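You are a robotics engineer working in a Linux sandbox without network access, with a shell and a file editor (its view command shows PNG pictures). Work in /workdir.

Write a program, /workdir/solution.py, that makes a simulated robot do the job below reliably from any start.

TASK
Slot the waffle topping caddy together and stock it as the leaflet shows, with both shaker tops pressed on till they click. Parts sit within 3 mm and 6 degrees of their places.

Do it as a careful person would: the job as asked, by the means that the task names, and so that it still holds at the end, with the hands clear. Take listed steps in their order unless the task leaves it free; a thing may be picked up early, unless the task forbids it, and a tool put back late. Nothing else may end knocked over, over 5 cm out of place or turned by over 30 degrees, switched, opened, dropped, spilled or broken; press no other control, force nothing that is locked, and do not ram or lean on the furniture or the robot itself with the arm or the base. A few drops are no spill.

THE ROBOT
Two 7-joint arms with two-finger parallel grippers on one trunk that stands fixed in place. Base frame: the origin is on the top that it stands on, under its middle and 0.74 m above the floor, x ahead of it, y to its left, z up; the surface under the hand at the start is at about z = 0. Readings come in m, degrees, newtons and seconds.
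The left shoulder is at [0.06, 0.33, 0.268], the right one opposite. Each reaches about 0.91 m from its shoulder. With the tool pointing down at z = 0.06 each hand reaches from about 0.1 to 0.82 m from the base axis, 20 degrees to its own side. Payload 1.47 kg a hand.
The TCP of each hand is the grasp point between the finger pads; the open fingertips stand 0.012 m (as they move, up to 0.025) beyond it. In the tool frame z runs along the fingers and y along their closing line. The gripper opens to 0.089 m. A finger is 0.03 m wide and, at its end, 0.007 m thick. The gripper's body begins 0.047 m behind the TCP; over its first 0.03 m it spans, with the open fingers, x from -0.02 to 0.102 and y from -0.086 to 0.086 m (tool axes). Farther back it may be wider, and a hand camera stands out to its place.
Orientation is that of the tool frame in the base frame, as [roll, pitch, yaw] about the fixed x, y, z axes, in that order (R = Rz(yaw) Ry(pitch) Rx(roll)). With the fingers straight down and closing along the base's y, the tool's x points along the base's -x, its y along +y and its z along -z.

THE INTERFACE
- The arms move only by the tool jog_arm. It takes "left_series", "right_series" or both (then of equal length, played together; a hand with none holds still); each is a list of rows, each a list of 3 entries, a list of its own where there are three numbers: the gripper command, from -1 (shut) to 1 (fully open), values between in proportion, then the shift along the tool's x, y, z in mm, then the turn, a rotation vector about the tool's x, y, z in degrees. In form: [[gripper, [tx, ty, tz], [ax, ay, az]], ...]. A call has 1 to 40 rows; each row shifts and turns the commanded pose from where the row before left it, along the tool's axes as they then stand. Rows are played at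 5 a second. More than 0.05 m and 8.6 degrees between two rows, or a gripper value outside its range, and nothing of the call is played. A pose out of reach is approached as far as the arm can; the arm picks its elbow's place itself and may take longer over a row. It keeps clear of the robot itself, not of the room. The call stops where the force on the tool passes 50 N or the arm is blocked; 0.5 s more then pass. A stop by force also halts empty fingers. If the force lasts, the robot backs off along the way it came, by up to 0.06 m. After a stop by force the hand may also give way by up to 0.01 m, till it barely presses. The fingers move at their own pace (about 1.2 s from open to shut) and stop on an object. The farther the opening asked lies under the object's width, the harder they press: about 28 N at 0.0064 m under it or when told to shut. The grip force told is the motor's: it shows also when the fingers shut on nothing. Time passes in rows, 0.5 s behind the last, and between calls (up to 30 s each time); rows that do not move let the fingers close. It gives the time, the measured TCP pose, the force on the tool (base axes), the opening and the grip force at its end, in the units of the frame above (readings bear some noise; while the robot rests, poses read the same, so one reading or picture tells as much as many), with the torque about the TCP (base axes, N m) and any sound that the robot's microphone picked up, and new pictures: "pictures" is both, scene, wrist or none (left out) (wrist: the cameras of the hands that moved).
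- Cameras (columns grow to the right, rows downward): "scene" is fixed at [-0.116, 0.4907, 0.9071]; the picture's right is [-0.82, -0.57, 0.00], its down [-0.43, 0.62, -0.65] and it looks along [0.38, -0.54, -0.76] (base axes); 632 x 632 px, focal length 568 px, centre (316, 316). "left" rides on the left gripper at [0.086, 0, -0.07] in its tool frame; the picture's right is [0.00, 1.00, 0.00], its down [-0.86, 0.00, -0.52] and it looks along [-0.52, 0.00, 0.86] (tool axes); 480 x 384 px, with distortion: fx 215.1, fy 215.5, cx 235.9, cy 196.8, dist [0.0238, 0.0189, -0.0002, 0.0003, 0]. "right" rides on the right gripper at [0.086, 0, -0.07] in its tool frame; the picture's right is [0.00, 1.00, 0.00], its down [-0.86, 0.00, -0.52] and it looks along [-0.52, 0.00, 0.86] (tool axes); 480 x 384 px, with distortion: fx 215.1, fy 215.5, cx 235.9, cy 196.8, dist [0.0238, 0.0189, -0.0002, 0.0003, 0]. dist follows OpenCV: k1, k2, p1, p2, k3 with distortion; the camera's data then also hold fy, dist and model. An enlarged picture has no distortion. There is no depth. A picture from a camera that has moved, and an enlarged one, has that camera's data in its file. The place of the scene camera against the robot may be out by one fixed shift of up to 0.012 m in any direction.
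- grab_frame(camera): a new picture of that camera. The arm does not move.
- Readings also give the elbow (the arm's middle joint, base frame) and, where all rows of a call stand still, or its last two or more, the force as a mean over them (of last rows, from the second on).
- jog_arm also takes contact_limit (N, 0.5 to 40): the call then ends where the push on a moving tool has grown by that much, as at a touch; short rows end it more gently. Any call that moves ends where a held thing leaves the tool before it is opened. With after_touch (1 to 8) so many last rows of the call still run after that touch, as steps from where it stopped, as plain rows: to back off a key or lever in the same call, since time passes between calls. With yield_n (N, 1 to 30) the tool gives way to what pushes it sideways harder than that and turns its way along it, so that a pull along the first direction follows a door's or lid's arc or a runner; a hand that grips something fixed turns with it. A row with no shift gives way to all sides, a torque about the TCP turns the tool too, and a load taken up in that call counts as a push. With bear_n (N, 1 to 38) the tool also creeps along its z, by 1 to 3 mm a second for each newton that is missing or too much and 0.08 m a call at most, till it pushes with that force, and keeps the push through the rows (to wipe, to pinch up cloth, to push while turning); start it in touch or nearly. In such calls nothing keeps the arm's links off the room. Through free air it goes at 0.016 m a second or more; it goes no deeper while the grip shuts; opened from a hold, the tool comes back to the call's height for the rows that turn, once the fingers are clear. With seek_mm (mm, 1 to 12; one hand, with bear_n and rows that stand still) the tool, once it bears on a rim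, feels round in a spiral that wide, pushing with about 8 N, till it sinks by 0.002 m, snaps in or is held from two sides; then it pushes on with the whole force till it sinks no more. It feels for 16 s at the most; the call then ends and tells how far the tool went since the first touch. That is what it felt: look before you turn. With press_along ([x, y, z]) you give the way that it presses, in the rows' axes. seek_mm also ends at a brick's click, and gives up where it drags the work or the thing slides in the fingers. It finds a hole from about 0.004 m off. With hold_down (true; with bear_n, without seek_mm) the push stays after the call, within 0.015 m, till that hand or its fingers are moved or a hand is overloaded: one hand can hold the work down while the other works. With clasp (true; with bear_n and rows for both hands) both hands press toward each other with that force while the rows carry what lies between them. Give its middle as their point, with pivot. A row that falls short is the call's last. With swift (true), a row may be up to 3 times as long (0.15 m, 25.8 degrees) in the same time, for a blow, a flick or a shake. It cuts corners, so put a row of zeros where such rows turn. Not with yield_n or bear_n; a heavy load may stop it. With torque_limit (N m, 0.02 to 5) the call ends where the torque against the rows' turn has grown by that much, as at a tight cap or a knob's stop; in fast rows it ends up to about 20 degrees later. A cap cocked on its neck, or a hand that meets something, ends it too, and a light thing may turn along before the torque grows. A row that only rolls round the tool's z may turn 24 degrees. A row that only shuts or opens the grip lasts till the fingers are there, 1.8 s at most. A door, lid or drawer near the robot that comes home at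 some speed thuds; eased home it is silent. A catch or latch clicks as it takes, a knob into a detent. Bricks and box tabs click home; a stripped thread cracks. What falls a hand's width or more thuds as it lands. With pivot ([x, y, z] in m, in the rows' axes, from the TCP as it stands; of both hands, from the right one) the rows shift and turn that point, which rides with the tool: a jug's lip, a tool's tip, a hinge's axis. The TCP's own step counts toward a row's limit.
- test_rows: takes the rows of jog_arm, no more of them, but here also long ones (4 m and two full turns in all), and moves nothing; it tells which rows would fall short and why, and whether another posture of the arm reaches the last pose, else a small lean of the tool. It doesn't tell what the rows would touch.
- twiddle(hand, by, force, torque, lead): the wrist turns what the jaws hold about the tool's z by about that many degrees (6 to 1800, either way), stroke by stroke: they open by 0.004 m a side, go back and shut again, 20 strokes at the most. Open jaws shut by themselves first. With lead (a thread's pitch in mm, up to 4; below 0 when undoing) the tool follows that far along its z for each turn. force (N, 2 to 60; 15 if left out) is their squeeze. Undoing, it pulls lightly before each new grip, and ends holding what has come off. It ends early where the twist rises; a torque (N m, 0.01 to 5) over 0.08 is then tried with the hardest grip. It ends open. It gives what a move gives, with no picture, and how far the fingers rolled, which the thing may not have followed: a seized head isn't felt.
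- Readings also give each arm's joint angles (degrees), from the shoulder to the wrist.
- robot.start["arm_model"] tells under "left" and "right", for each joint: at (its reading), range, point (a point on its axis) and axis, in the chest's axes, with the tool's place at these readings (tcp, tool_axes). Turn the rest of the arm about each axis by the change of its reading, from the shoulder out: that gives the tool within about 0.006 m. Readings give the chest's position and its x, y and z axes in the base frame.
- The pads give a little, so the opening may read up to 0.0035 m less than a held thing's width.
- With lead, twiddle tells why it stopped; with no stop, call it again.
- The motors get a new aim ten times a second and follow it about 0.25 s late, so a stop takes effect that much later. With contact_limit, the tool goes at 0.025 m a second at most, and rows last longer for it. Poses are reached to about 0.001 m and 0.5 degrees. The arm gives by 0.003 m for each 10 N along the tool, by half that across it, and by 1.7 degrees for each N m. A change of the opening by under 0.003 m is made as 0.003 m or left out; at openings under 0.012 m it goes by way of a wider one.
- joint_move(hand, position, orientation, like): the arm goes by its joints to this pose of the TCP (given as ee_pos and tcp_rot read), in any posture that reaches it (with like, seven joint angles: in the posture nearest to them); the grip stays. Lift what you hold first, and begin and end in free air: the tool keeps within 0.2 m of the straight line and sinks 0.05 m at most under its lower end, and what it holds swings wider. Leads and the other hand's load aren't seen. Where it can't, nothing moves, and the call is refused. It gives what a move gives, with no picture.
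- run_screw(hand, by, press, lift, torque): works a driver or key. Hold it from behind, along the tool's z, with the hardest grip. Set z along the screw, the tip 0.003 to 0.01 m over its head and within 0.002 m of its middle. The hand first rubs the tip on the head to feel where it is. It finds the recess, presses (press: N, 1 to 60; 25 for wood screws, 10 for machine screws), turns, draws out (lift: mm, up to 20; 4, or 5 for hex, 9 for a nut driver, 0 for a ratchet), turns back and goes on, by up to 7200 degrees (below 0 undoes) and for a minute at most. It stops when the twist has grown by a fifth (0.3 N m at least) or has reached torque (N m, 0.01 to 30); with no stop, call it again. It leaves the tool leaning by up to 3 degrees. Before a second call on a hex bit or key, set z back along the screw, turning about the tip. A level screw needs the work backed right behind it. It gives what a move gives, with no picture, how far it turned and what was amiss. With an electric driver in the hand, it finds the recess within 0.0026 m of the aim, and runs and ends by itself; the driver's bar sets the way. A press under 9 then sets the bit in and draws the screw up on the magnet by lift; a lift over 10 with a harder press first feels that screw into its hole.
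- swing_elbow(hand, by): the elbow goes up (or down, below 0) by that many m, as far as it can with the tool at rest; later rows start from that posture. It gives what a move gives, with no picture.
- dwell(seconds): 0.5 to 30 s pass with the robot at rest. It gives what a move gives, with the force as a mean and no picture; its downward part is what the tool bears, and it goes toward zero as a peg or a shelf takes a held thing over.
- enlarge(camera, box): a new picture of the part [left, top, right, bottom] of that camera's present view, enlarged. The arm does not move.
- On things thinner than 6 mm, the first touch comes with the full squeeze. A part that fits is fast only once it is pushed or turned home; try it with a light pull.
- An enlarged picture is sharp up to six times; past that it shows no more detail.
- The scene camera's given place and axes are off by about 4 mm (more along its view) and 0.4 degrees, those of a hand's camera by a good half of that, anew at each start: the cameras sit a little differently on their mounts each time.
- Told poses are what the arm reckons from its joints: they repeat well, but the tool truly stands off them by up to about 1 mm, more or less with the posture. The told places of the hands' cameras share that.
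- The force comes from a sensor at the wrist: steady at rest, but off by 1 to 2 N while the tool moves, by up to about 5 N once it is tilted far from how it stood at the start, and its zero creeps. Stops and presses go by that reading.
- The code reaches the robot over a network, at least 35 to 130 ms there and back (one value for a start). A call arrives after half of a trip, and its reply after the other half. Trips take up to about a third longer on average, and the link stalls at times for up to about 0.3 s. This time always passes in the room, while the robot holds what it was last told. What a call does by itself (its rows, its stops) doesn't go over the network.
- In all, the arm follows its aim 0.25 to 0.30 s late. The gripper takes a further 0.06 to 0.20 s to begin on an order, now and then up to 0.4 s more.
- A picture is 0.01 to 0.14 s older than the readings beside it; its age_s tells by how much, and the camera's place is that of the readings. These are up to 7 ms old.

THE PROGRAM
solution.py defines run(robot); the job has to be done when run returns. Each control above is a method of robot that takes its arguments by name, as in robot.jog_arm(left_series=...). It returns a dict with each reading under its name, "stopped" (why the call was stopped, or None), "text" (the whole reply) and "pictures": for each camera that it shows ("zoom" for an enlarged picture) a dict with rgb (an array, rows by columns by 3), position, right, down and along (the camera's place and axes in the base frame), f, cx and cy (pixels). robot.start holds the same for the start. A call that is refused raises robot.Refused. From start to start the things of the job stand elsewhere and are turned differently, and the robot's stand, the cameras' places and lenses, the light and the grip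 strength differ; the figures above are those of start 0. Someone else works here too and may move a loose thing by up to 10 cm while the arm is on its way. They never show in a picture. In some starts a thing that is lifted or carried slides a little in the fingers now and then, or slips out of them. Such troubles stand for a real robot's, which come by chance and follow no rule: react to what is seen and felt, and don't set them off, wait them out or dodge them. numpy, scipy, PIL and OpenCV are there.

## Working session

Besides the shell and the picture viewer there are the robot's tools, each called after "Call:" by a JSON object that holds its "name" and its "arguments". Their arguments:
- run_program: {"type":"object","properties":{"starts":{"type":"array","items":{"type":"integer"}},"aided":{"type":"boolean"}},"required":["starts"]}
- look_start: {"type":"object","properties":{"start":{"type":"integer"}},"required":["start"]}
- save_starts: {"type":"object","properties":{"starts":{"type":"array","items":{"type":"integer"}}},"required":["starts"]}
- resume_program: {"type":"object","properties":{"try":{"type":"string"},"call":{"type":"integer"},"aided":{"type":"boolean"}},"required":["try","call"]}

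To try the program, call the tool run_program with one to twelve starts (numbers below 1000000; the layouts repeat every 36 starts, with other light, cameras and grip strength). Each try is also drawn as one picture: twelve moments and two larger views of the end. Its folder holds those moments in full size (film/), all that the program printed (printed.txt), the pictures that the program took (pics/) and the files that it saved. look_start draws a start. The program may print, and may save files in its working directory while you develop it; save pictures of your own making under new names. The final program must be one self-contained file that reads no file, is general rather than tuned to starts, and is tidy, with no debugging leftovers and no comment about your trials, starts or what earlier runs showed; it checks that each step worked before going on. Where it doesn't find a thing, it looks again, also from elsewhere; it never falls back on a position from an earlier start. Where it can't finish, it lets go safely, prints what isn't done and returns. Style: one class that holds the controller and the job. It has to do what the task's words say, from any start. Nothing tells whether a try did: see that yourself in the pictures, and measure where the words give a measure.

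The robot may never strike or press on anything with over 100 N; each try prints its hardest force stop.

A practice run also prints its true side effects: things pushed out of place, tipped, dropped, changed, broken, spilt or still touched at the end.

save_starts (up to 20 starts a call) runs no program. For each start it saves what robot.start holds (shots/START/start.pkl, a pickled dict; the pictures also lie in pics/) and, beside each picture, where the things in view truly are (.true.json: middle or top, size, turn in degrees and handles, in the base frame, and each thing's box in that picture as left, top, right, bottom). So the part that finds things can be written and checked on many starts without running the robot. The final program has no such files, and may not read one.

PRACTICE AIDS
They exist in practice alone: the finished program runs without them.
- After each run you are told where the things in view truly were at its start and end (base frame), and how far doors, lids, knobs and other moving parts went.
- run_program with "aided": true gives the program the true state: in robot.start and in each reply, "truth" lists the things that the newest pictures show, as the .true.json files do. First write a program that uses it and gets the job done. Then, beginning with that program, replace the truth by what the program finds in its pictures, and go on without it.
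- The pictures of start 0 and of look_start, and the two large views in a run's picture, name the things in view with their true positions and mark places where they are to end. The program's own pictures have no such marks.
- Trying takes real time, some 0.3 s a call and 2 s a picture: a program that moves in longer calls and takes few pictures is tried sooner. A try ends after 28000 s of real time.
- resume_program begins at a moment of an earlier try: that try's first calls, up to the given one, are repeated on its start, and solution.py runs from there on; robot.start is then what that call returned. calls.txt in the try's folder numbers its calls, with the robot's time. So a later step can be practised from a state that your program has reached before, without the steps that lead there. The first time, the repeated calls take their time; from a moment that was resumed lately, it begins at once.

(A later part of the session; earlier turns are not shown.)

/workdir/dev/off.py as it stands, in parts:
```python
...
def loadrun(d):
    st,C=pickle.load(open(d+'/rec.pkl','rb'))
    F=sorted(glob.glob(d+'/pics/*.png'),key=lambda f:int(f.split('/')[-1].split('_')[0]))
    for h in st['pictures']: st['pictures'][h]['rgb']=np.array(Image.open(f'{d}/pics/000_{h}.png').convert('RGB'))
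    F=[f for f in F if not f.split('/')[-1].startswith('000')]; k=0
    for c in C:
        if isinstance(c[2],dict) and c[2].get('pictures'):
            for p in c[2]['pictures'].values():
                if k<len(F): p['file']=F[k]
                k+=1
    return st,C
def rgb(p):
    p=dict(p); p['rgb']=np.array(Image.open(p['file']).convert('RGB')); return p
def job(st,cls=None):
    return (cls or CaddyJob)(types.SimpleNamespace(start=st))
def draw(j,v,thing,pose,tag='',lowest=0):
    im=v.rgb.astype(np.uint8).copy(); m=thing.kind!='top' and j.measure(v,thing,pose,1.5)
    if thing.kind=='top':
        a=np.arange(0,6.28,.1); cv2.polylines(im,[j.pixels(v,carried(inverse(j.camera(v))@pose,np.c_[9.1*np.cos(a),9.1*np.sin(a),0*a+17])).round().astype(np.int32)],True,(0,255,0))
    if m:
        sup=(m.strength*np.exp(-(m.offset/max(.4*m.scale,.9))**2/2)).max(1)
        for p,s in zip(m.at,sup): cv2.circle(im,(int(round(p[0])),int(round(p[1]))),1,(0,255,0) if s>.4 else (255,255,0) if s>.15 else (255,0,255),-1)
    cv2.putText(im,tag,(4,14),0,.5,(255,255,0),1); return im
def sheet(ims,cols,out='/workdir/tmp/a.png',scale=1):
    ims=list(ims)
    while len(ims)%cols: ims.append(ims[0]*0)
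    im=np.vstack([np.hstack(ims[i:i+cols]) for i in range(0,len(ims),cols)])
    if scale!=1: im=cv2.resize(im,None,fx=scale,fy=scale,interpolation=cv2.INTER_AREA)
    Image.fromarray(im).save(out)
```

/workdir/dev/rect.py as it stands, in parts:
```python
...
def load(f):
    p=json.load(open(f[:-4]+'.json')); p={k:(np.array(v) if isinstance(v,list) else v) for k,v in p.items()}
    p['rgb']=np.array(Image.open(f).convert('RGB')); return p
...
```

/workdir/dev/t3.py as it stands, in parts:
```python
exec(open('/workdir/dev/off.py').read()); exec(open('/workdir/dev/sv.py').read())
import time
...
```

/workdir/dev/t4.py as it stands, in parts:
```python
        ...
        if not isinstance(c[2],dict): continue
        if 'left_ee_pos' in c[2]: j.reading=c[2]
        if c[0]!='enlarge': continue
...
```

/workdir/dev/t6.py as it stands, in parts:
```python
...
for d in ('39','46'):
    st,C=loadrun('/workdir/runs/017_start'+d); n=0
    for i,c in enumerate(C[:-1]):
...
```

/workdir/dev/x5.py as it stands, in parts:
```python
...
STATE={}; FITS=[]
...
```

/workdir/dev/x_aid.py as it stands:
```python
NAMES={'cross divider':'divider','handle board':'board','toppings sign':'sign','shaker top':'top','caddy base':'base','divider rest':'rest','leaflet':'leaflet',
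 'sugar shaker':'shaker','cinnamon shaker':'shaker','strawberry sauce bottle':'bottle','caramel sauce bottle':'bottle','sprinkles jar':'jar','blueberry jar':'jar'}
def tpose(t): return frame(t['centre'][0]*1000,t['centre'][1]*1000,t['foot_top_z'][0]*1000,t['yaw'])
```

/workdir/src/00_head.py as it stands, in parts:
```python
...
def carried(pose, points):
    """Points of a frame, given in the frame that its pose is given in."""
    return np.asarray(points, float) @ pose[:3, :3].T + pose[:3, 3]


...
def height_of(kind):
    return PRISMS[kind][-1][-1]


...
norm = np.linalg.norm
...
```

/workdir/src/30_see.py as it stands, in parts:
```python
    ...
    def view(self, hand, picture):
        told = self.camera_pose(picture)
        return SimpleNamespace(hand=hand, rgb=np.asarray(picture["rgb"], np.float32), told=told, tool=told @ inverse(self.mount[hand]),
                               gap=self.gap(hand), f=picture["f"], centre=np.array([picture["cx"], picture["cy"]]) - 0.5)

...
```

Call:
{"name": "run_program", "arguments": {"starts": [0,38,39], "aided": true}}

```text
start 0: the program ran to its end; ended at 612 s after 409 calls; force stops 0; side effects: none; picture: runs/019_start0/film.png
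truly, at the start (base frame, m): cross divider middle [0.408, 0.213, 0.028], turned -67.0 degrees; cross divider middle [0.459, 0.235, 0.028], turned -67.0 degrees; handle board middle [0.509, 0.256, 0.072], turned -67.0 degrees; toppings sign middle [0.221, 0.202, 0.022], turned 80.0 degrees; sugar shaker middle [0.411, -0.317, 0.043], turned -29.0 degrees; cinnamon shaker middle [0.344, -0.169, 0.043], turned 159.0 degrees; strawberry sauce bottle middle [0.142, -0.195, 0.065], turned 1.0 degrees; caramel sauce bottle middle [0.3, -0.275, 0.065], turned -114.0 degrees; sprinkles jar middle [0.201, -0.283, 0.044], turned -165.0 degrees; blueberry jar middle [0.161, -0.016, 0.044], turned -93.0 degrees; shaker top middle [0.409, 0.058, 0.009], turned -13.0 degrees; shaker top middle [0.432, -0.14, 0.009], turned 33.0 degrees; divider rest middle [0.459, 0.235, 0.011], turned -67.0 degrees; leaflet middle [0.6, -0.309, 0.133], turned -94.0 degrees; caddy base middle [0.289, 0.014, 0.024], turned -93.0 degrees; scrap tray middle [0.433, 0.571, 0.015], turned -93.0 degrees
truly, at the end (base frame, m): cross divider middle [0.292, 0.046, 0.031], turned -3.0 degrees; cross divider middle [0.288, -0.019, 0.031], turned -4.0 degrees; handle board middle [0.29, 0.013, 0.075], turned -93.0 degrees; toppings sign middle [0.221, 0.202, 0.022], turned 80.0 degrees; sugar shaker middle [0.411, -0.317, 0.043], turned -29.0 degrees; cinnamon shaker middle [0.344, -0.169, 0.043], turned 159.0 degrees; strawberry sauce bottle middle [0.329, 0.076, 0.073], turned -37.0 degrees; caramel sauce bottle middle [0.3, -0.275, 0.065], turned -114.0 degrees; sprinkles jar middle [0.201, -0.283, 0.044], turned -165.0 degrees; blueberry jar middle [0.323, 0.011, 0.052], turned -51.0 degrees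; shaker top middle [0.409, 0.058, 0.009], turned -13.0 degrees; shaker top middle [0.432, -0.14, 0.009], turned 33.0 degrees
Stopped, as the strawberry bottle could not be fitted. Not done: strawberry bottle, caramel bottle, sprinkles jar, sugar shaker, cinnamon shaker, first shaker top, second shaker top, sign.

start 38: the program ran to its end; ended at 187 s after 137 calls; force stops 0; side effects: none; picture: runs/019_start38/film.png
truly, at the start (base frame, m): cross divider middle [0.258, 0.465, 0.028], turned -73.0 degrees; cross divider middle [0.311, 0.481, 0.028], turned -73.0 degrees; handle board middle [0.364, 0.497, 0.072], turned -73.0 degrees; toppings sign middle [0.508, 0.396, 0.022], turned -130.0 degrees; sugar shaker middle [0.086, -0.063, 0.043], turned 97.0 degrees; cinnamon shaker middle [0.484, 0.256, 0.043], turned 34.0 degrees; caramel sauce bottle middle [0.087, -0.22, 0.065], turned -145.0 degrees; sprinkles jar middle [0.322, -0.002, 0.044], turned -141.0 degrees; blueberry jar middle [0.384, -0.206, 0.044], turned -90.0 degrees; shaker top middle [0.385, 0.135, 0.009], turned -131.0 degrees; shaker top middle [0.336, -0.094, 0.009], turned 31.0 degrees; leaflet middle [0.578, -0.101, 0.133], turned -94.0 degrees; caddy base middle [0.266, 0.203, 0.024], turned -94.0 degrees; divider rest middle [0.311, 0.481, 0.011], turned -73.0 degrees
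truly, at the end (base frame, m): cross divider middle [0.258, 0.465, 0.028], turned -73.0 degrees; cross divider middle [0.311, 0.481, 0.028], turned -73.0 degrees; handle board middle [0.364, 0.497, 0.072], turned -73.0 degrees; toppings sign middle [0.508, 0.396, 0.022], turned -130.0 degrees; sugar shaker middle [0.086, -0.063, 0.043], turned 97.0 degrees; cinnamon shaker middle [0.484, 0.256, 0.043], turned 34.0 degrees; caramel sauce bottle middle [0.087, -0.22, 0.065], turned -145.0 degrees; sprinkles jar middle [0.322, -0.002, 0.044], turned -141.0 degrees; blueberry jar middle [0.384, -0.206, 0.044], turned -90.0 degrees; shaker top middle [0.385, 0.135, 0.009], turned -131.0 degrees; shaker top middle [0.336, -0.094, 0.009], turned 31.0 degrees
Stopped, as not found: board, first divider, second divider. Not done: first divider, second divider, board, blueberry jar, strawberry bottle, caramel bottle, sprinkles jar, sugar shaker, cinnamon shaker, first shaker top, second shaker top, sign.

start 39: the program ran to its end; ended at 256 s after 132 calls; force stops 0; side effects: none; picture: runs/019_start39/film.png
truly, at the start (base frame, m): cross divider middle [0.215, 0.431, 0.028], turned -108.0 degrees; handle board middle [0.32, 0.397, 0.072], turned -108.0 degrees; toppings sign middle [0.148, 0.12, 0.022], turned -90.0 degrees; sugar shaker middle [0.421, 0.076, 0.043], turned 172.0 degrees; cinnamon shaker middle [0.201, -0.152, 0.043], turned 118.0 degrees; strawberry sauce bottle middle [0.392, -0.106, 0.065], turned -84.0 degrees; caramel sauce bottle middle [0.434, -0.353, 0.065], turned -47.0 degrees; sprinkles jar middle [0.428, -0.193, 0.044], turned 29.0 degrees; blueberry jar middle [0.411, 0.182, 0.044], turned 155.0 degrees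; shaker top middle [0.056, -0.09, 0.009], turned 167.0 degrees; shaker top middle [0.322, -0.244, 0.009], turned -91.0 degrees; divider rest middle [0.267, 0.414, 0.011], turned -108.0 degrees; scrap tray middle [0.398, 0.663, 0.015], turned -92.0 degrees; caddy base middle [0.273, 0.101, 0.024], turned -92.0 degrees; leaflet middle [0.599, -0.188, 0.133], turned -92.0 degrees; portion wheel middle [0.292, 0.821, 0.026], turned -92.0 degrees
truly, at the end (base frame, m): cross divider middle [0.215, 0.431, 0.028], turned -108.0 degrees; cross divider middle [0.267, 0.414, 0.028], turned -108.0 degrees; handle board middle [0.32, 0.397, 0.072], turned -108.0 degrees; toppings sign middle [0.148, 0.12, 0.022], turned -90.0 degrees; sugar shaker middle [0.421, 0.076, 0.043], turned 172.0 degrees; cinnamon shaker middle [0.201, -0.152, 0.043], turned 118.0 degrees; strawberry sauce bottle middle [0.392, -0.106, 0.065], turned -84.0 degrees; caramel sauce bottle middle [0.434, -0.353, 0.065], turned -47.0 degrees; sprinkles jar middle [0.428, -0.193, 0.044], turned 29.0 degrees; blueberry jar middle [0.411, 0.182, 0.044], turned 155.0 degrees; shaker top middle [0.056, -0.09, 0.009], turned 167.0 degrees; shaker top middle [0.322, -0.244, 0.009], turned -91.0 degrees
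Stopped, as not found: first divider, second divider. Not done: first divider, second divider, board, blueberry jar, strawberry bottle, caramel bottle, sprinkles jar, sugar shaker, cinnamon shaker, first shaker top, second shaker top, sign.
```

```bash
cd /workdir && cat runs/019_start0/log.txt | cut -c1-170; echo; cat runs/019_start38/log.txt | cut -c1-170;  echo; cat runs/019_start39/log.txt | cut -c1-170
```

```text
46  #12 r see base q0.79 d [-0.4, 0.9, 0.0] [0.0, 0.0, -1.5] err [-2.5, -0.8, -0.0] -0.5
57  #13 l see board q0.57 d [2.5, 1.4, 0.0] [0.0, 0.0, 1.5] err [-0.5, 1.8, -0.0] 0.5
60  #14 l see first divider q0.60 d [1.6, 0.4, 0.0] [0.0, 0.0, 1.5] err [-0.2, 2.6, -0.0] 0.5
64  #15 l see second divider q0.56 d [-0.4, -0.3, 0.0] [0.0, 0.0, 1.5] err [-0.7, 3.0, 0.0] 0.5
67  #16 l see blueberry jar q0.42 d [-3.3, 4.2, 0.0] [0.0, 0.0, 0.0] err [-0.8, 2.1, 0.5]
77  #17 r see strawberry bottle q0.45 d [-1.1, 0.2, 0.0] [0.0, 0.0, 0.0] err [-1.3, -0.5, 0.0]
80  #18 r see caramel bottle q0.43 d [-0.3, 1.0, 0.0] [0.0, 0.0, 0.0] err [-2.2, -0.5, 0.0]
82  #19 r see sprinkles jar q0.47 d [-3.6, 1.0, 0.0] [0.0, 0.0, 0.0] err [-2.4, -0.8, 0.5]
84  #20 r see cinnamon shaker q0.56 d [-0.6, 2.5, 0.0] [0.0, 0.0, 0.0] err [-2.5, -0.8, 0.0]
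92  #21 l see sign q0.58 d [-0.3, 0.4, 0.0] [0.0, 0.0, 0.2] err [-0.8, 3.0, 0.0] 0.2
100  #22 r see sugar shaker q0.69 d [2.2, 3.4, 0.0] [0.0, 0.0, 0.0] err [-2.7, -0.5, 0.0]
102  #23 r see first shaker top q1.00 d [-4.5, -8.1, 0.0] [0.0, 0.0, 0.0] err [-2.2, -1.1, 0.5]
104  #24 r see second shaker top q1.00 d [-6.9, 0.5, 0.0] [0.0, 0.0, 0.0] err [-2.4, -0.4, 0.3]
112  #25 r see base q0.75 d [-3.5, 2.0, 0.0] [0.0, 0.0, 0.1] err [-1.5, -1.0, -0.0] -0.4
142 CAL right True [1.41, -0.16, -2.71] [0.17, -0.1, 0.11]
161  #36 l see base q0.65 d [-2.5, 0.4, 0.0] [0.0, 0.0, 0.1] err [-0.7, 2.0, 0.0] -0.5
191 CAL left True [-2.41, -0.33, 0.51] [0.12, 0.05, -0.13]
201 CHOOSE first divider ('left', np.float64(4.3), 0, 'lean', 0) [407.0, 211.0]
201  #47 l see first divider q0.85 d [-2.2, 2.4, 0.0] [0.0, 0.0, -0.0] err [-0.4, -0.5, 0.0] 0.5
204  #48 l see first divider q0.86 d [-0.0, 0.1, 0.0] [0.0, 0.0, -0.0] err [-0.4, -0.5, 0.0] 0.5
212  #49 l held first divider q0.93 d [-0.6, -0.0, -0.2] [0.0, -0.0, 0.1] err [-0.7, -0.2, 0.3] -0.2
212  #50 l see base q0.76 d [-0.3, -0.1, 0.0] [0.0, 0.0, -0.0] err [-0.0, 0.1, -0.0] -0.3
218   lower 8.5 3 free foot 44.3
221   lower 32.3 8 free foot 12.7
223   lower 8.7 5 STOP after 4.5 foot 7.7
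226  #51 l see base q0.76 d [-0.1, 0.6, 0.0] [0.0, 0.0, -0.1] err [0.6, -0.0, 0.0] 0.5
226  #52 l see first divider q0.95 d [1.4, -0.2, 0.0] [0.0, 0.0, 0.2] err [0.9, -0.2, 0.0] -0.2
226 DONE first divider
235 CHOOSE second divider ('left', np.float64(4.4), 0, 'lean', 0) [458.0, 232.0]
235  #53 l see second divider q0.83 d [-2.6, 2.2, 0.0] [0.0, 0.0, -0.0] err [-0.6, 0.2, 0.0] 0.5
237  #54 l see second divider q0.85 d [0.0, 0.1, 0.0] [0.0, 0.0, 0.0] err [-0.6, 0.1, 0.0] 0.5
254  #55 l held second divider q0.93 d [0.0, -0.2, -0.4] [0.0, 0.2, 0.1] err [-0.4, -0.1, 0.7] -0.2 TILT 1
254  #56 l see base q0.79 d [0.6, -0.0, 0.0] [0.0, 0.0, 0.0] err [0.6, 0.6, -0.0] 0.6
257   lower 8.5 3 STOP after 5.8 foot 46.0
260  #57 l held second divider q0.94 d [-0.1, 0.3, 0.4] [-0.0, -0.0, 0.1] err [-0.4, 0.2, 0.1] 0.4
260  #58 l see base q0.79 d [-0.1, -0.1, 0.0] [0.0, 0.0, 0.0] err [0.5, 0.4, 0.0] 0.6
266   lower 8.5 3 free foot 44.0
268   lower 32.0 8 free foot 11.8
271   lower 7.8 5 STOP after 3.5 foot 8.2
274  #59 l see base q0.74 d [0.4, 0.7, 0.0] [0.0, 0.0, 0.1] err [0.2, 0.9, 0.0] -0.3
274  #60 l see second divider q0.94 d [0.5, -0.4, 0.0] [0.0, 0.0, -0.1] err [-0.2, -0.2, -0.0] 0.6
274 DONE second divider
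283 CHOOSE board ('left', np.float64(1.7), 0, 'lean', 0) [508.0, 254.0]
283  #61 l see board q0.89 d [-1.8, 2.3, 0.0] [0.0, 0.0, -0.1] err [-0.5, -0.9, 0.0] 0.4
285  #62 l see board q0.84 d [0.0, -0.3, 0.0] [0.0, 0.0, 0.0] err [-0.5, -0.6, -0.0] 0.4
294  #63 l held board q0.88 d [-0.4, 0.3, -0.5] [0.0, -0.1, -0.0] err [-0.3, -0.3, 0.4] -0.4
294  #64 l see base q0.72 d [-0.3, 0.0, 0.0] [0.0, 0.0, -0.0] err [0.6, -0.2, 0.0] -0.3
304   lower 12 3 free foot 45.8
307   lower 33.8 8 free foot 12.0
310   lower 8.0 5 STOP after 4.7 foot 7.3
313  #65 l see base q0.75 d [0.3, 0.0, 0.0] [0.0, 0.0, 0.1] err [0.9, -0.2, -0.0] -0.3
313  #66 l see board q0.92 d [-0.2, 0.0, 0.0] [0.0, 0.0, -0.1] err [-0.3, -0.2, -0.0] -0.4
313 DONE board
321 CHOOSE blueberry jar ('left', np.float64(4.0), 315, 'lean', 0) [159.0, -16.0]
321  #67 l see blueberry jar q0.47 d [2.4, -0.4, 0.0] [0.0, 0.0, 0.0] err [0.2, 0.0, 0.5]
324  #68 l see blueberry jar q0.48 d [0.1, -0.3, 0.0] [0.0, 0.0, 0.0] err [0.4, 0.2, 0.5]
334  #69 l held blueberry jar q0.57 d [-1.4, 0.2, -0.3] [0.0, 1.3, 0.0] err [-0.7, -0.1, 0.2]
334  #70 l see base q0.85 d [-0.3, 0.1, 0.0] [0.0, 0.0, -0.0] err [0.4, 0.6, 0.0] -0.3
342   lower 8.5 3 free foot 50.2
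346   lower 38.2 8 free foot 11.7
348   lower 7.7 5 STOP after 3.2 foot 8.3
352  #71 l see base q0.72 d [0.2, 0.2, 0.0] [0.0, 0.0, -0.0] err [0.5, 0.8, 0.0] -0.3
352  #72 l see blueberry jar q0.48 d [1.2, 0.0, 0.0] [0.0, 0.0, 0.0] err [-0.1, -0.3, 0.5]
352 DONE blueberry jar
361 CHOOSE strawberry bottle ('left', np.float64(5.0), 30, 'lean', 0) [141.0, -196.0]
361  #73 l see strawberry bottle q0.44 d [1.1, 0.1, 0.0] [0.0, 0.0, 0.0] err [-0.4, 0.6, 0.0]
364  #74 l see strawberry bottle q0.44 d [0.7, 0.4, 0.0] [0.0, 0.0, 0.0] err [0.4, 0.6, -0.0]
376  #75 l held strawberry bottle q0.54 d [-2.8, -0.0, -2.8] [-0.0, 0.1, 0.0] err [-2.4, -0.1, 2.3]
376  #76 l see base q0.76 d [-0.5, -0.1, 0.0] [0.0, 0.0, -0.0] err [0.5, 0.3, 0.0] -0.3
386   lower 8.5 3 free foot 49.7
389   lower 37.7 8 free foot 12.8
391   lower 8.8 5 free foot 5.6
396  #77 l see base q0.78 d [0.3, 0.1, 0.0] [0.0, 0.0, 0.1] err [0.5, 0.6, -0.0] -0.3
396  #78 l see strawberry bottle q0.45 d [2.6, 0.0, 0.0] [0.0, 0.0, 0.0] err [0.1, 0.6, -0.0]
PRINT trouble: the strawberry bottle isn't in its place
396 TROUBLE RuntimeError: the strawberry bottle isn't in its place
404 CHOOSE strawberry bottle ('left', np.float64(8.5), 0, 'lean', 0) [328.0, 76.0]
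404  #79 l see strawberry bottle q0.45 d [0.2, 0.3, 0.0] [0.0, 0.0, 0.0] err [0.2, 0.3, -0.0]
405  #80 l see strawberry bottle q0.45 d [0.0, -0.1, 0.0] [0.0, 0.0, 0.0] err [0.2, 0.4, -0.0]
415  #81 l held strawberry bottle q0.57 d [-3.5, 0.1, -2.1] [0.0, 0.1, -0.0] err [-1.9, -0.0, 2.2]
415  #82 l see base q0.78 d [-0.4, 0.0, 0.0] [0.0, 0.0, -0.1] err [0.6, 0.2, 0.0] -0.3
419   lower 8.5 3 free foot 49.7
422   lower 37.7 8 free foot 12.3
424   lower 8.3 5 free foot 5.4
430  #83 l see base q0.78 d [0.2, -0.2, 0.0] [0.0, 0.0, 0.0] err [0.3, 0.4, 0.0] -0.3
430  #84 l see strawberry bottle q0.46 d [3.6, -0.0, 0.0] [0.0, 0.0, -0.0] err [-0.0, 0.6, -0.0]
PRINT trouble: the strawberry bottle isn't in its place
430 TROUBLE RuntimeError: the strawberry bottle isn't in its place
437 CHOOSE strawberry bottle ('left', np.float64(8.4), 0, 'lean', 0) [329.0, 76.0]
437  #85 l see strawberry bottle q0.45 d [0.2, 0.0, 0.0] [0.0, 0.0, -0.0] err [0.1, 0.5, 0.0]
439  #86 l see strawberry bottle q0.44 d [0.1, -0.1, 0.0] [0.0, 0.0, -0.0] err [0.2, 0.6, 0.0]
448  #87 l held strawberry bottle q0.57 d [-2.5, 0.2, -3.0] [0.0, 0.3, -0.0] err [-2.5, 0.3, 3.2]
448  #88 l see base q0.75 d [-0.2, 0.4, 0.0] [0.0, 0.0, -0.1] err [0.7, 0.2, 0.0] -0.4
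455   lower 8.5 3 free foot 49.6
458   lower 37.6 8 free foot 12.1
461   lower 8.1 5 free foot 5.2
465  #89 l see base q0.78 d [0.3, -0.1, 0.0] [0.0, 0.0, 0.1] err [0.6, 0.5, 0.0] -0.3
465  #90 l see strawberry bottle q0.46 d [3.8, -0.4, 0.0] [0.0, 0.0, -0.0] err [0.4, 0.0, 0.0]
PRINT trouble: the strawberry bottle isn't in its place
465 TROUBLE RuntimeError: the strawberry bottle isn't in its place
472 CHOOSE strawberry bottle ('left', np.float64(8.6), 0, 'lean', 0) [329.0, 76.0]
472  #91 l see strawberry bottle q0.45 d [0.2, 0.0, 0.0] [0.0, 0.0, -0.0] err [0.5, -0.0, 0.0]
474  #92 l see strawberry bottle q0.46 d [0.1, -0.1, 0.0] [0.0, 0.0, -0.0] err [0.6, 0.1, 0.0]
483  #93 l held strawberry bottle q0.58 d [-2.4, -0.0, -2.4] [0.0, 0.1, -0.0] err [-2.8, 0.5, 2.8]
483  #94 l see base q0.72 d [-0.4, 0.2, 0.0] [0.0, 0.0, -0.1] err [0.8, 0.1, 0.0] -0.4
493   lower 8.5 3 free foot 50.0
496   lower 38.0 8 free foot 12.5
499   lower 8.5 5 free foot 5.1
503  #95 l see base q0.76 d [0.2, 0.2, 0.0] [0.0, 0.0, 0.0] err [0.9, 0.3, 0.0] -0.4
503  #96 l see strawberry bottle q0.46 d [3.2, 0.2, 0.0] [0.0, 0.0, 0.0] err [0.2, 0.4, 0.0]
PRINT trouble: the strawberry bottle isn't in its place
503 TROUBLE RuntimeError: the strawberry bottle isn't in its place
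510 CHOOSE strawberry bottle ('left', np.float64(8.3), 0, 'lean', 0) [329.0, 77.0]
510  #97 l see strawberry bottle q0.45 d [-0.0, 0.1, 0.0] [0.0, 0.0, 0.0] err [0.2, 0.3, -0.0]
512  #98 l see strawberry bottle q0.45 d [-0.1, -0.0, 0.0] [0.0, 0.0, 0.0] err [0.1, 0.4, -0.0]
521  #99 l held strawberry bottle q0.58 d [-2.8, -0.2, -3.2] [-0.0, 0.2, -0.0] err [-2.6, 0.1, 3.1]
521  #100 l see base q0.70 d [0.0, 0.0, 0.0] [0.0, 0.0, -0.1] err [0.9, 0.4, 0.0] -0.4
530   lower 8.5 3 free foot 49.4
533   lower 37.4 8 free foot 12.8
536   lower 8.8 5 STOP after 7.4 foot 4.9
540  #101 l see base q0.79 d [-0.1, -0.1, 0.0] [0.0, 0.0, 0.1] err [0.8, 0.3, 0.0] -0.3
540  #102 l see strawberry bottle q0.46 d [3.4, -0.3, 0.0] [0.0, 0.0, 0.0] err [0.2, -0.2, 0.0]
PRINT trouble: the strawberry bottle isn't in its place
540 TROUBLE RuntimeError: the strawberry bottle isn't in its place
547 CHOOSE strawberry bottle ('left', np.float64(8.6), 0, 'lean', 0) [329.0, 76.0]
547  #103 l see strawberry bottle q0.45 d [-0.2, 0.0, 0.0] [0.0, 0.0, 0.0] err [-0.0, -0.3, 0.0]
549  #104 l see strawberry bottle q0.45 d [0.1, -0.0, 0.0] [0.0, 0.0, 0.0] err [0.1, -0.2, 0.0]
559  #105 l held strawberry bottle q0.56 d [-2.1, -0.1, -2.8] [-0.0, -0.2, -0.0] err [-2.6, 0.6, 3.4]
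559  #106 l see base q0.72 d [-0.1, 0.0, 0.0] [0.0, 0.0, -0.1] err [0.8, 0.2, -0.0] -0.4
563   lower 8.5 3 free foot 50.0
566   lower 38.0 8 free foot 12.0
568   lower 8.0 5 free foot 5.2
572  #107 l see base q0.76 d [0.2, -0.4, 0.0] [0.0, 0.0, 0.1] err [0.5, 0.5, -0.0] -0.3
572  #108 l see strawberry bottle q0.45 d [3.3, -0.2, 0.0] [0.0, 0.0, -0.0] err [-0.3, -0.2, 0.0]
PRINT trouble: the strawberry bottle isn't in its place
572 TROUBLE RuntimeError: the strawberry bottle isn't in its place
579 CHOOSE strawberry bottle ('left', np.float64(8.6), 0, 'lean', 0) [329.0, 76.0]
579  #109 l see strawberry bottle q0.45 d [0.2, 0.1, 0.0] [0.0, 0.0, -0.0] err [-0.1, -0.3, 0.0]
581  #110 l see strawberry bottle q0.46 d [0.0, -0.1, 0.0] [0.0, 0.0, -0.0] err [-0.0, -0.2, 0.0]
590  #111 l held strawberry bottle q0.53 d [-2.8, 0.0, -8.8] [0.0, 0.8, -0.0] err [-1.4, -0.2, 2.4]
590  #112 l see base q0.80 d [-0.1, 0.4, 0.0] [0.0, 0.0, -0.0] err [0.9, 0.4, 0.0] -0.4
595   lower 8.5 3 free foot 49.4
598   lower 37.4 8 free foot 11.9
600   lower 7.9 5 free foot 5.9
605  #113 l see base q0.78 d [-0.1, -0.1, 0.0] [0.0, 0.0, 0.0] err [0.7, 0.3, 0.0] -0.3
605  #114 l see strawberry bottle q0.47 d [3.7, -0.4, 0.0] [0.0, 0.0, -0.0] err [0.4, -0.2, 0.0]
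PRINT trouble: the strawberry bottle isn't in its place
605 TROUBLE RuntimeError: the strawberry bottle isn't in its place
PRINT Stopped, as the strawberry bottle could not be fitted. Not done: strawberry bottle, caramel bottle, sprinkles jar, sugar shaker, cinnamon shaker, first shaker top, 
WALL 1147 {'jog_arm': (216, 861), 'joint_move': (46, 163), 'enlarge': (115, 82), 'test_rows': (31, 8), 'dwell': (1, 2)}

48  #12 l see base q0.77 d [-2.5, -1.7, 0.0] [0.0, 0.0, 1.6] err [-1.0, 1.1, -0.0] -0.4
52  #13 l see board q0.46 d [-3.7, -1.1, 0.0] [0.0, 0.0, 2.9] err [-0.8, 1.5, -0.0] -0.1
REFUSED joint_move it found no way there; nothing moved
REFUSED joint_move it found no way there; nothing moved
56  #14 l see board q0.02 d [-9.6, -14.0, 0.0] [0.0, 0.0, 3.9] err [209.6, -331.4, 0.9] 56.9
62  #15 l see board q0.02 d [1.8, 3.7, 0.0] [0.0, 0.0, 0.1] err [549.6, 114.8, 2.1] 29.1
68  #16 l see first divider q0.51 d [0.8, 0.5, 0.0] [0.0, 0.0, -1.2] err [-0.3, 1.7, 0.0] -0.2
69  #17 l see first divider q0.32 d [-3.5, 2.6, 0.0] [0.0, 0.0, -5.2] err [47.9, 41.8, 0.0] -0.2
71  #18 l see first divider q0.33 d [4.2, 4.3, 0.0] [0.0, 0.0, 2.7] err [60.5, -16.1, -0.0] -0.3
REFUSED joint_move it found no way there; nothing moved
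72  #19 l see first divider q0.23 d [3.7, -5.7, 0.0] [0.0, 0.0, -5.2] err [-2.0, 69.5, -0.1] -0.2
75  #20 l see second divider q0.52 d [0.8, 0.4, 0.0] [0.0, 0.0, -1.2] err [-0.4, 1.7, 0.0] -0.2
77  #21 l see second divider q0.31 d [-3.1, 2.6, 0.0] [0.0, 0.0, -5.2] err [47.8, 42.3, -0.0] -0.2
78  #22 l see second divider q0.33 d [3.6, 4.3, 0.0] [0.0, 0.0, 2.7] err [60.7, -16.5, -0.3] -0.3
REFUSED joint_move it found no way there; nothing moved
80  #23 l see second divider q0.23 d [2.7, -5.8, 0.0] [0.0, 0.0, -5.3] err [-2.1, 68.5, -0.1] -0.3
88  #24 r see blueberry jar q0.37 d [0.1, 2.3, 0.0] [0.0, 0.0, 0.0] err [-1.6, -1.0, 0.5]
91  #25 r see strawberry bottle q0.45 d [-2.0, 1.0, 0.0] [0.0, 0.0, 0.0] err [0.6, -1.3, -0.0]
93  #26 r see caramel bottle q0.36 d [-0.5, -0.3, 0.0] [0.0, 0.0, 0.0] err [-0.6, -1.4, -0.0]
96  #27 r see sprinkles jar q0.40 d [-1.5, 2.6, 0.0] [0.0, 0.0, 0.0] err [-0.5, -1.6, 0.5]
105  #28 l see cinnamon shaker q0.59 d [0.7, -1.2, 0.0] [0.0, 0.0, 0.0] err [-1.0, 1.4, 0.0]
108  #29 l see sign q0.58 d [-0.1, 1.5, 0.0] [0.0, 0.0, -1.9] err [-0.9, 0.7, 0.0] 0.1
112  #30 l see sugar shaker q0.62 d [2.5, 5.7, 0.0] [0.0, 0.0, 0.0] err [-0.8, 1.4, 0.0]
115  #31 l see first shaker top q1.00 d [-6.3, -5.3, 0.0] [0.0, 0.0, 0.0] err [-1.0, 0.9, 0.5]
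118  #32 l see second shaker top q1.00 d [-3.7, -9.1, 0.0] [0.0, 0.0, 0.0] err [-1.7, 0.9, 0.4]
158  #45 l see board q0.48 d [-3.6, -1.0, 0.0] [0.0, 0.0, 2.9] err [-0.7, 1.7, 0.0] -0.1
REFUSED joint_move it found no way there; nothing moved
REFUSED joint_move it found no way there; nothing moved
162  #46 l see board q0.02 d [6.4, -2.3, 0.0] [0.0, 0.0, 0.5] err [555.6, 111.4, -2.3] 29.5
169  #47 l see board q0.02 d [-10.3, -13.0, 0.0] [0.0, 0.0, 5.3] err [215.4, -330.9, 1.0] 58.3
172  #48 l see first divider q0.51 d [1.0, 0.1, 0.0] [0.0, 0.0, -1.2] err [-0.7, 1.9, -0.0] -0.2
174  #49 l see first divider q0.33 d [-3.2, 2.8, 0.0] [0.0, 0.0, -5.3] err [48.1, 42.2, -0.2] -0.3
176  #50 l see first divider q0.33 d [4.2, 4.2, 0.0] [0.0, 0.0, 2.7] err [60.3, -16.2, -0.1] -0.3
REFUSED joint_move it found no way there; nothing moved
177  #51 l see first divider q0.23 d [3.4, -5.8, 0.0] [0.0, 0.0, -5.3] err [-2.2, 69.2, 0.0] -0.3
180  #52 l see second divider q0.51 d [0.7, 0.5, 0.0] [0.0, 0.0, -1.2] err [-0.3, 1.6, 0.0] -0.2
181  #53 l see second divider q0.32 d [-3.3, 2.7, 0.0] [0.0, 0.0, -5.3] err [48.0, 42.1, -0.2] -0.3
182  #54 l see second divider q0.33 d [3.8, 6.4, 0.0] [0.0, 0.0, 2.6] err [62.7, -15.3, -0.4] -0.4
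REFUSED joint_move it found no way there; nothing moved
184  #55 l see second divider q0.23 d [2.6, -5.2, 0.0] [0.0, 0.0, -5.3] err [-1.6, 68.4, 0.0] -0.3
PRINT Stopped, as not found: board, first divider, second divider. Not done: first divider, second divider, board, blueberry jar, strawberry bottle, caramel bottle, sprin
WALL 314 {'jog_arm': (1, 2), 'joint_move': (72, 238), 'enlarge': (56, 40), 'test_rows': (8, 8)}

49  #12 r see base q0.69 d [3.3, -0.5, 0.0] [0.0, 0.0, 0.4] err [-3.7, 2.3, 0.0] 0.4
57  #13 l see board q0.57 d [3.1, -8.0, 0.0] [0.0, 0.0, 0.4] err [-2.9, 0.9, -0.0] 0.4
60  #14 l see first divider q0.51 d [-5.0, 1.5, 0.0] [0.0, 0.0, 0.4] err [-3.1, 1.2, 0.0] 0.4
61  #15 l see first divider q0.10 d [-2.9, 9.7, 0.0] [0.0, 0.0, -4.5] err [47.4, -0.1, -0.2] -40.5
71  #16 r see first divider q0.15 d [3.4, -8.0, 0.0] [0.0, 0.0, -3.5] err [-281.5, -561.3, 1.5] 16.5
80  #17 l see first divider q0.35 d [-5.6, 3.3, 0.0] [0.0, 0.0, -3.6] err [56.4, -31.6, -0.0] 0.4
84  #18 l see first divider q0.15 d [-13.9, -13.1, 0.0] [0.0, 0.0, 4.7] err [427.4, 99.1, -0.0] 16.7
89  #19 l see second divider q0.51 d [-5.1, 2.0, 0.0] [0.0, 0.0, 0.4] err [-2.7, 1.6, 0.0] 0.4
90  #20 l see second divider q0.06 d [0.8, 10.9, 0.0] [0.0, 0.0, -1.4] err [44.0, 1.8, -0.0] -37.4
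99  #21 r see second divider q0.19 d [-1.0, -7.9, 0.0] [0.0, 0.0, -3.5] err [-279.7, -557.9, 1.5] 16.5
108  #22 l see second divider q0.35 d [-4.8, 3.6, 0.0] [0.0, 0.0, -3.7] err [55.8, -31.2, 0.1] 0.3
112  #23 l see second divider q0.15 d [-13.8, -13.5, 0.0] [0.0, 0.0, 4.7] err [427.8, 98.7, -2.0] 16.7
REFUSED joint_move it found no way there; nothing moved
117  #24 l see strawberry bottle q0.68 d [-0.9, 2.9, 0.0] [0.0, 0.0, 0.0] err [-2.4, 1.8, -0.4]
125  #25 r see caramel bottle q0.42 d [0.6, 1.1, 0.0] [0.0, 0.0, 0.0] err [-3.2, 2.1, -0.0]
128  #26 r see sprinkles jar q0.43 d [-1.2, -0.1, 0.0] [0.0, 0.0, 0.0] err [-4.0, 1.8, 0.5]
131  #27 r see cinnamon shaker q0.48 d [-1.4, 0.2, 0.0] [0.0, 0.0, 0.0] err [-3.2, 2.1, -0.0]
141  #28 l see sign q0.47 d [-5.3, -1.0, 0.0] [0.0, 0.0, -2.1] err [-2.3, 2.5, -0.0] -0.1
143  #29 l see sugar shaker q0.54 d [-4.4, 3.8, 0.0] [0.0, 0.0, 0.0] err [-2.6, 2.1, 0.0]
152  #30 r see first shaker top q1.00 d [1.1, 5.4, 0.0] [0.0, 0.0, 0.0] err [-3.5, 1.6, 0.5]
155  #31 r see second shaker top q1.00 d [-0.3, 3.4, 0.0] [0.0, 0.0, 0.0] err [-2.7, 1.7, 0.5]
198  #44 l see first divider q0.51 d [-4.9, 1.8, 0.0] [0.0, 0.0, 0.4] err [-3.0, 1.5, 0.0] 0.4
200  #45 l see first divider q0.06 d [0.3, 10.1, 0.0] [0.0, 0.0, -1.3] err [44.3, 0.7, -0.1] -37.3
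202  #46 l see first divider q0.34 d [-5.2, 3.3, 0.0] [0.0, 0.0, -3.7] err [55.7, -31.9, -0.3] 0.3
211  #47 r see first divider q0.15 d [7.4, -7.7, 0.0] [0.0, 0.0, 0.5] err [-285.3, -562.7, -3.4] 16.5
214  #48 r see first divider q0.18 d [8.9, -6.2, 0.0] [0.0, 0.0, 4.5] err [-231.9, -389.0, 0.3] 16.5
227  #49 l see second divider q0.50 d [-5.0, 2.0, 0.0] [0.0, 0.0, 0.4] err [-2.8, 1.6, -0.0] 0.4
228  #50 l see second divider q0.07 d [-2.5, 9.5, 0.0] [0.0, 0.0, -4.1] err [47.0, -0.2, 0.1] -40.1
229  #51 l see second divider q0.34 d [-5.7, 3.2, 0.0] [0.0, 0.0, -3.8] err [56.3, -31.9, 0.0] 0.2
238  #52 r see second divider q0.18 d [-0.2, -7.9, 0.0] [0.0, 0.0, 0.5] err [-281.0, -557.5, 1.0] 16.5
240  #53 r see second divider q0.25 d [11.1, -11.8, 0.0] [0.0, 0.0, 4.5] err [-230.9, -395.5, 0.0] 16.5
252  #54 l see blueberry jar q0.45 d [-1.8, 1.9, 0.0] [0.0, 0.0, 0.0] err [-2.6, 1.2, 0.5]
PRINT Stopped, as not found: first divider, second divider. Not done: first divider, second divider, board, blueberry jar, strawberry bottle, caramel bottle, sprinkles ja
WALL 388 {'jog_arm': (2, 6), 'joint_move': (74, 314), 'enlarge': (55, 41), 'test_rows': (1, 0)}
```

```bash
cd /workdir && cat > dev/rv.py <<'EOF'
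"""replay helpers: R=Run(dir); j,v=R.at(n)"""
exec(open('/workdir/dev/off.py').read())
import copy
class Run:
    def __init__(s,d):
        s.d=d; s.st,s.C=loadrun(d); s.STATE,s.FITS=pickle.load(open(d+'/state.pkl','rb'))
        s.E=[(i,c) for i,c in enumerate(s.C) if c[0]=='enlarge']
    def at(s,n):
        i,c=s.E[n]; j=job(s.st); things,me,tc,gap=s.STATE[n]
        j.things=copy.deepcopy(things); j.mount_error=copy.deepcopy(me); j.table_colour=tc
        for k in range(i,-1,-1):
            if isinstance(s.C[k][2],dict) and 'left_ee_pos' in s.C[k][2] and s.C[k][0] not in('enlarge','test_rows'): j.reading=s.C[k][2]; break
        j.hand=c[1]['camera']; v=j.view(j.hand,rgb(c[2]['pictures']['zoom'])); v.gap=gap; v.truth=c[2].get('truth') or []; v.n=n
        return j,v
    def fits(s,n): return [f for f in s.FITS if f[0]==n]
def truth_of(v,thing,pose):
    c=[t for t in v.truth if NAMES.get(t['name'])==thing.kind.replace('capped','shaker')]
    if not c: return None
    return min(c,key=lambda t:norm(np.array(t['centre'])*1000-carried(pose,(0,0,height_of(thing.kind)/2))))
EOF
cat > dev/v2.py <<'EOF'
"""v2.py RUN n n n ... : overlay of the fits"""
exec(open('/workdir/dev/rv.py').read())
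R=Run('/workdir/runs/'+sys.argv[1]); ims=[]
for a in sys.argv[2:]:
    if '_' in a: R=Run('/workdir/runs/'+a); continue
    n=int(a); j,v=R.at(n); F=R.fits(n)
    if not F: ims.append(cv2.putText(v.rgb.astype(np.uint8).copy(),f'#{n}',(4,14),0,.5,(255,255,0),1)); continue
    _,name,p0,spread,about,p,q=F[-1]; th=j.things[name]
    ims.append(draw(j,v,th,p,f'#{n} {name} q{q:.2f}'))
print(ims[0].shape); sheet([cv2.resize(i,(640,512)) for i in ims],3 if len(ims)>4 else 2)
EOF
python dev/v2.py 019_start0 75 69 019_start38 13 16 && python - <<'EOF'
exec(open('/workdir/dev/rv.py').read())
R=Run('/workdir/runs/019_start0'); j,v=R.at(75)
for t in v.truth: print({k:t[k] for k in t if k not in('box',)})
EOF
```

```text
(384, 480, 3)
{'name': 'cross divider', 'centre': [0.292, 0.046, 0.031], 'size': [0.124, 0.006, 0.046], 'yaw': -3.0, 'tilt': 0, 'foot_top_z': [0.008, 0.054]}
{'name': 'cross divider', 'centre': [0.288, -0.019, 0.031], 'size': [0.124, 0.006, 0.046], 'yaw': -4.0, 'tilt': 0, 'foot_top_z': [0.008, 0.054]}
{'name': 'handle board', 'centre': [0.29, 0.013, 0.075], 'size': [0.196, 0.008, 0.134], 'yaw': -93.0, 'tilt': 0, 'foot_top_z': [0.008, 0.142]}
{'name': 'toppings sign', 'centre': [0.221, 0.202, 0.022], 'size': [0.08, 0.017, 0.044], 'yaw': 80.0, 'tilt': 0, 'foot_top_z': [0.0, 0.044]}
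{'name': 'sugar shaker', 'centre': [0.411, -0.317, 0.043], 'size': [0.048, 0.048, 0.086], 'yaw': -29.0, 'tilt': 0, 'foot_top_z': [0.0, 0.086]}
{'name': 'cinnamon shaker', 'centre': [0.344, -0.169, 0.043], 'size': [0.048, 0.048, 0.086], 'yaw': 159.0, 'tilt': 0, 'foot_top_z': [0.0, 0.086]}
{'name': 'strawberry sauce bottle', 'centre': [0.324, 0.077, 0.13], 'size': [0.048, 0.048, 0.13], 'yaw': -32.0, 'tilt': 0, 'foot_top_z': [0.065, 0.195]}
{'name': 'caramel sauce bottle', 'centre': [0.3, -0.275, 0.065], 'size': [0.048, 0.048, 0.13], 'yaw': -114.0, 'tilt': 0, 'foot_top_z': [0.0, 0.13]}
{'name': 'sprinkles jar', 'centre': [0.201, -0.283, 0.044], 'size': [0.048, 0.048, 0.087], 'yaw': -165.0, 'tilt': 0, 'foot_top_z': [0.0, 0.087]}
{'name': 'blueberry jar', 'centre': [0.323, 0.011, 0.052], 'size': [0.048, 0.048, 0.087], 'yaw': -51.0, 'tilt': 0, 'foot_top_z': [0.008, 0.095]}
{'name': 'shaker top', 'centre': [0.409, 0.058, 0.009], 'size': [0.047, 0.047, 0.017], 'yaw': -13.0, 'tilt': 0, 'foot_top_z': [0.0, 0.017]}
{'name': 'shaker top', 'centre': [0.432, -0.14, 0.009], 'size': [0.047, 0.047, 0.017], 'yaw': 33.0, 'tilt': 0, 'foot_top_z': [0.0, 0.017]}
{'name': 'caddy base', 'centre': [0.29, 0.014, 0.024], 'size': [0.206, 0.134, 0.048], 'yaw': -93.0, 'tilt': 0, 'foot_top_z': [0.0, 0.048]}
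{'name': 'divider rest', 'centre': [0.459, 0.235, 0.011], 'size': [0.16, 0.154, 0.021], 'yaw': -67.0, 'tilt': 0, 'foot_top_z': [0.0, 0.021]}
```

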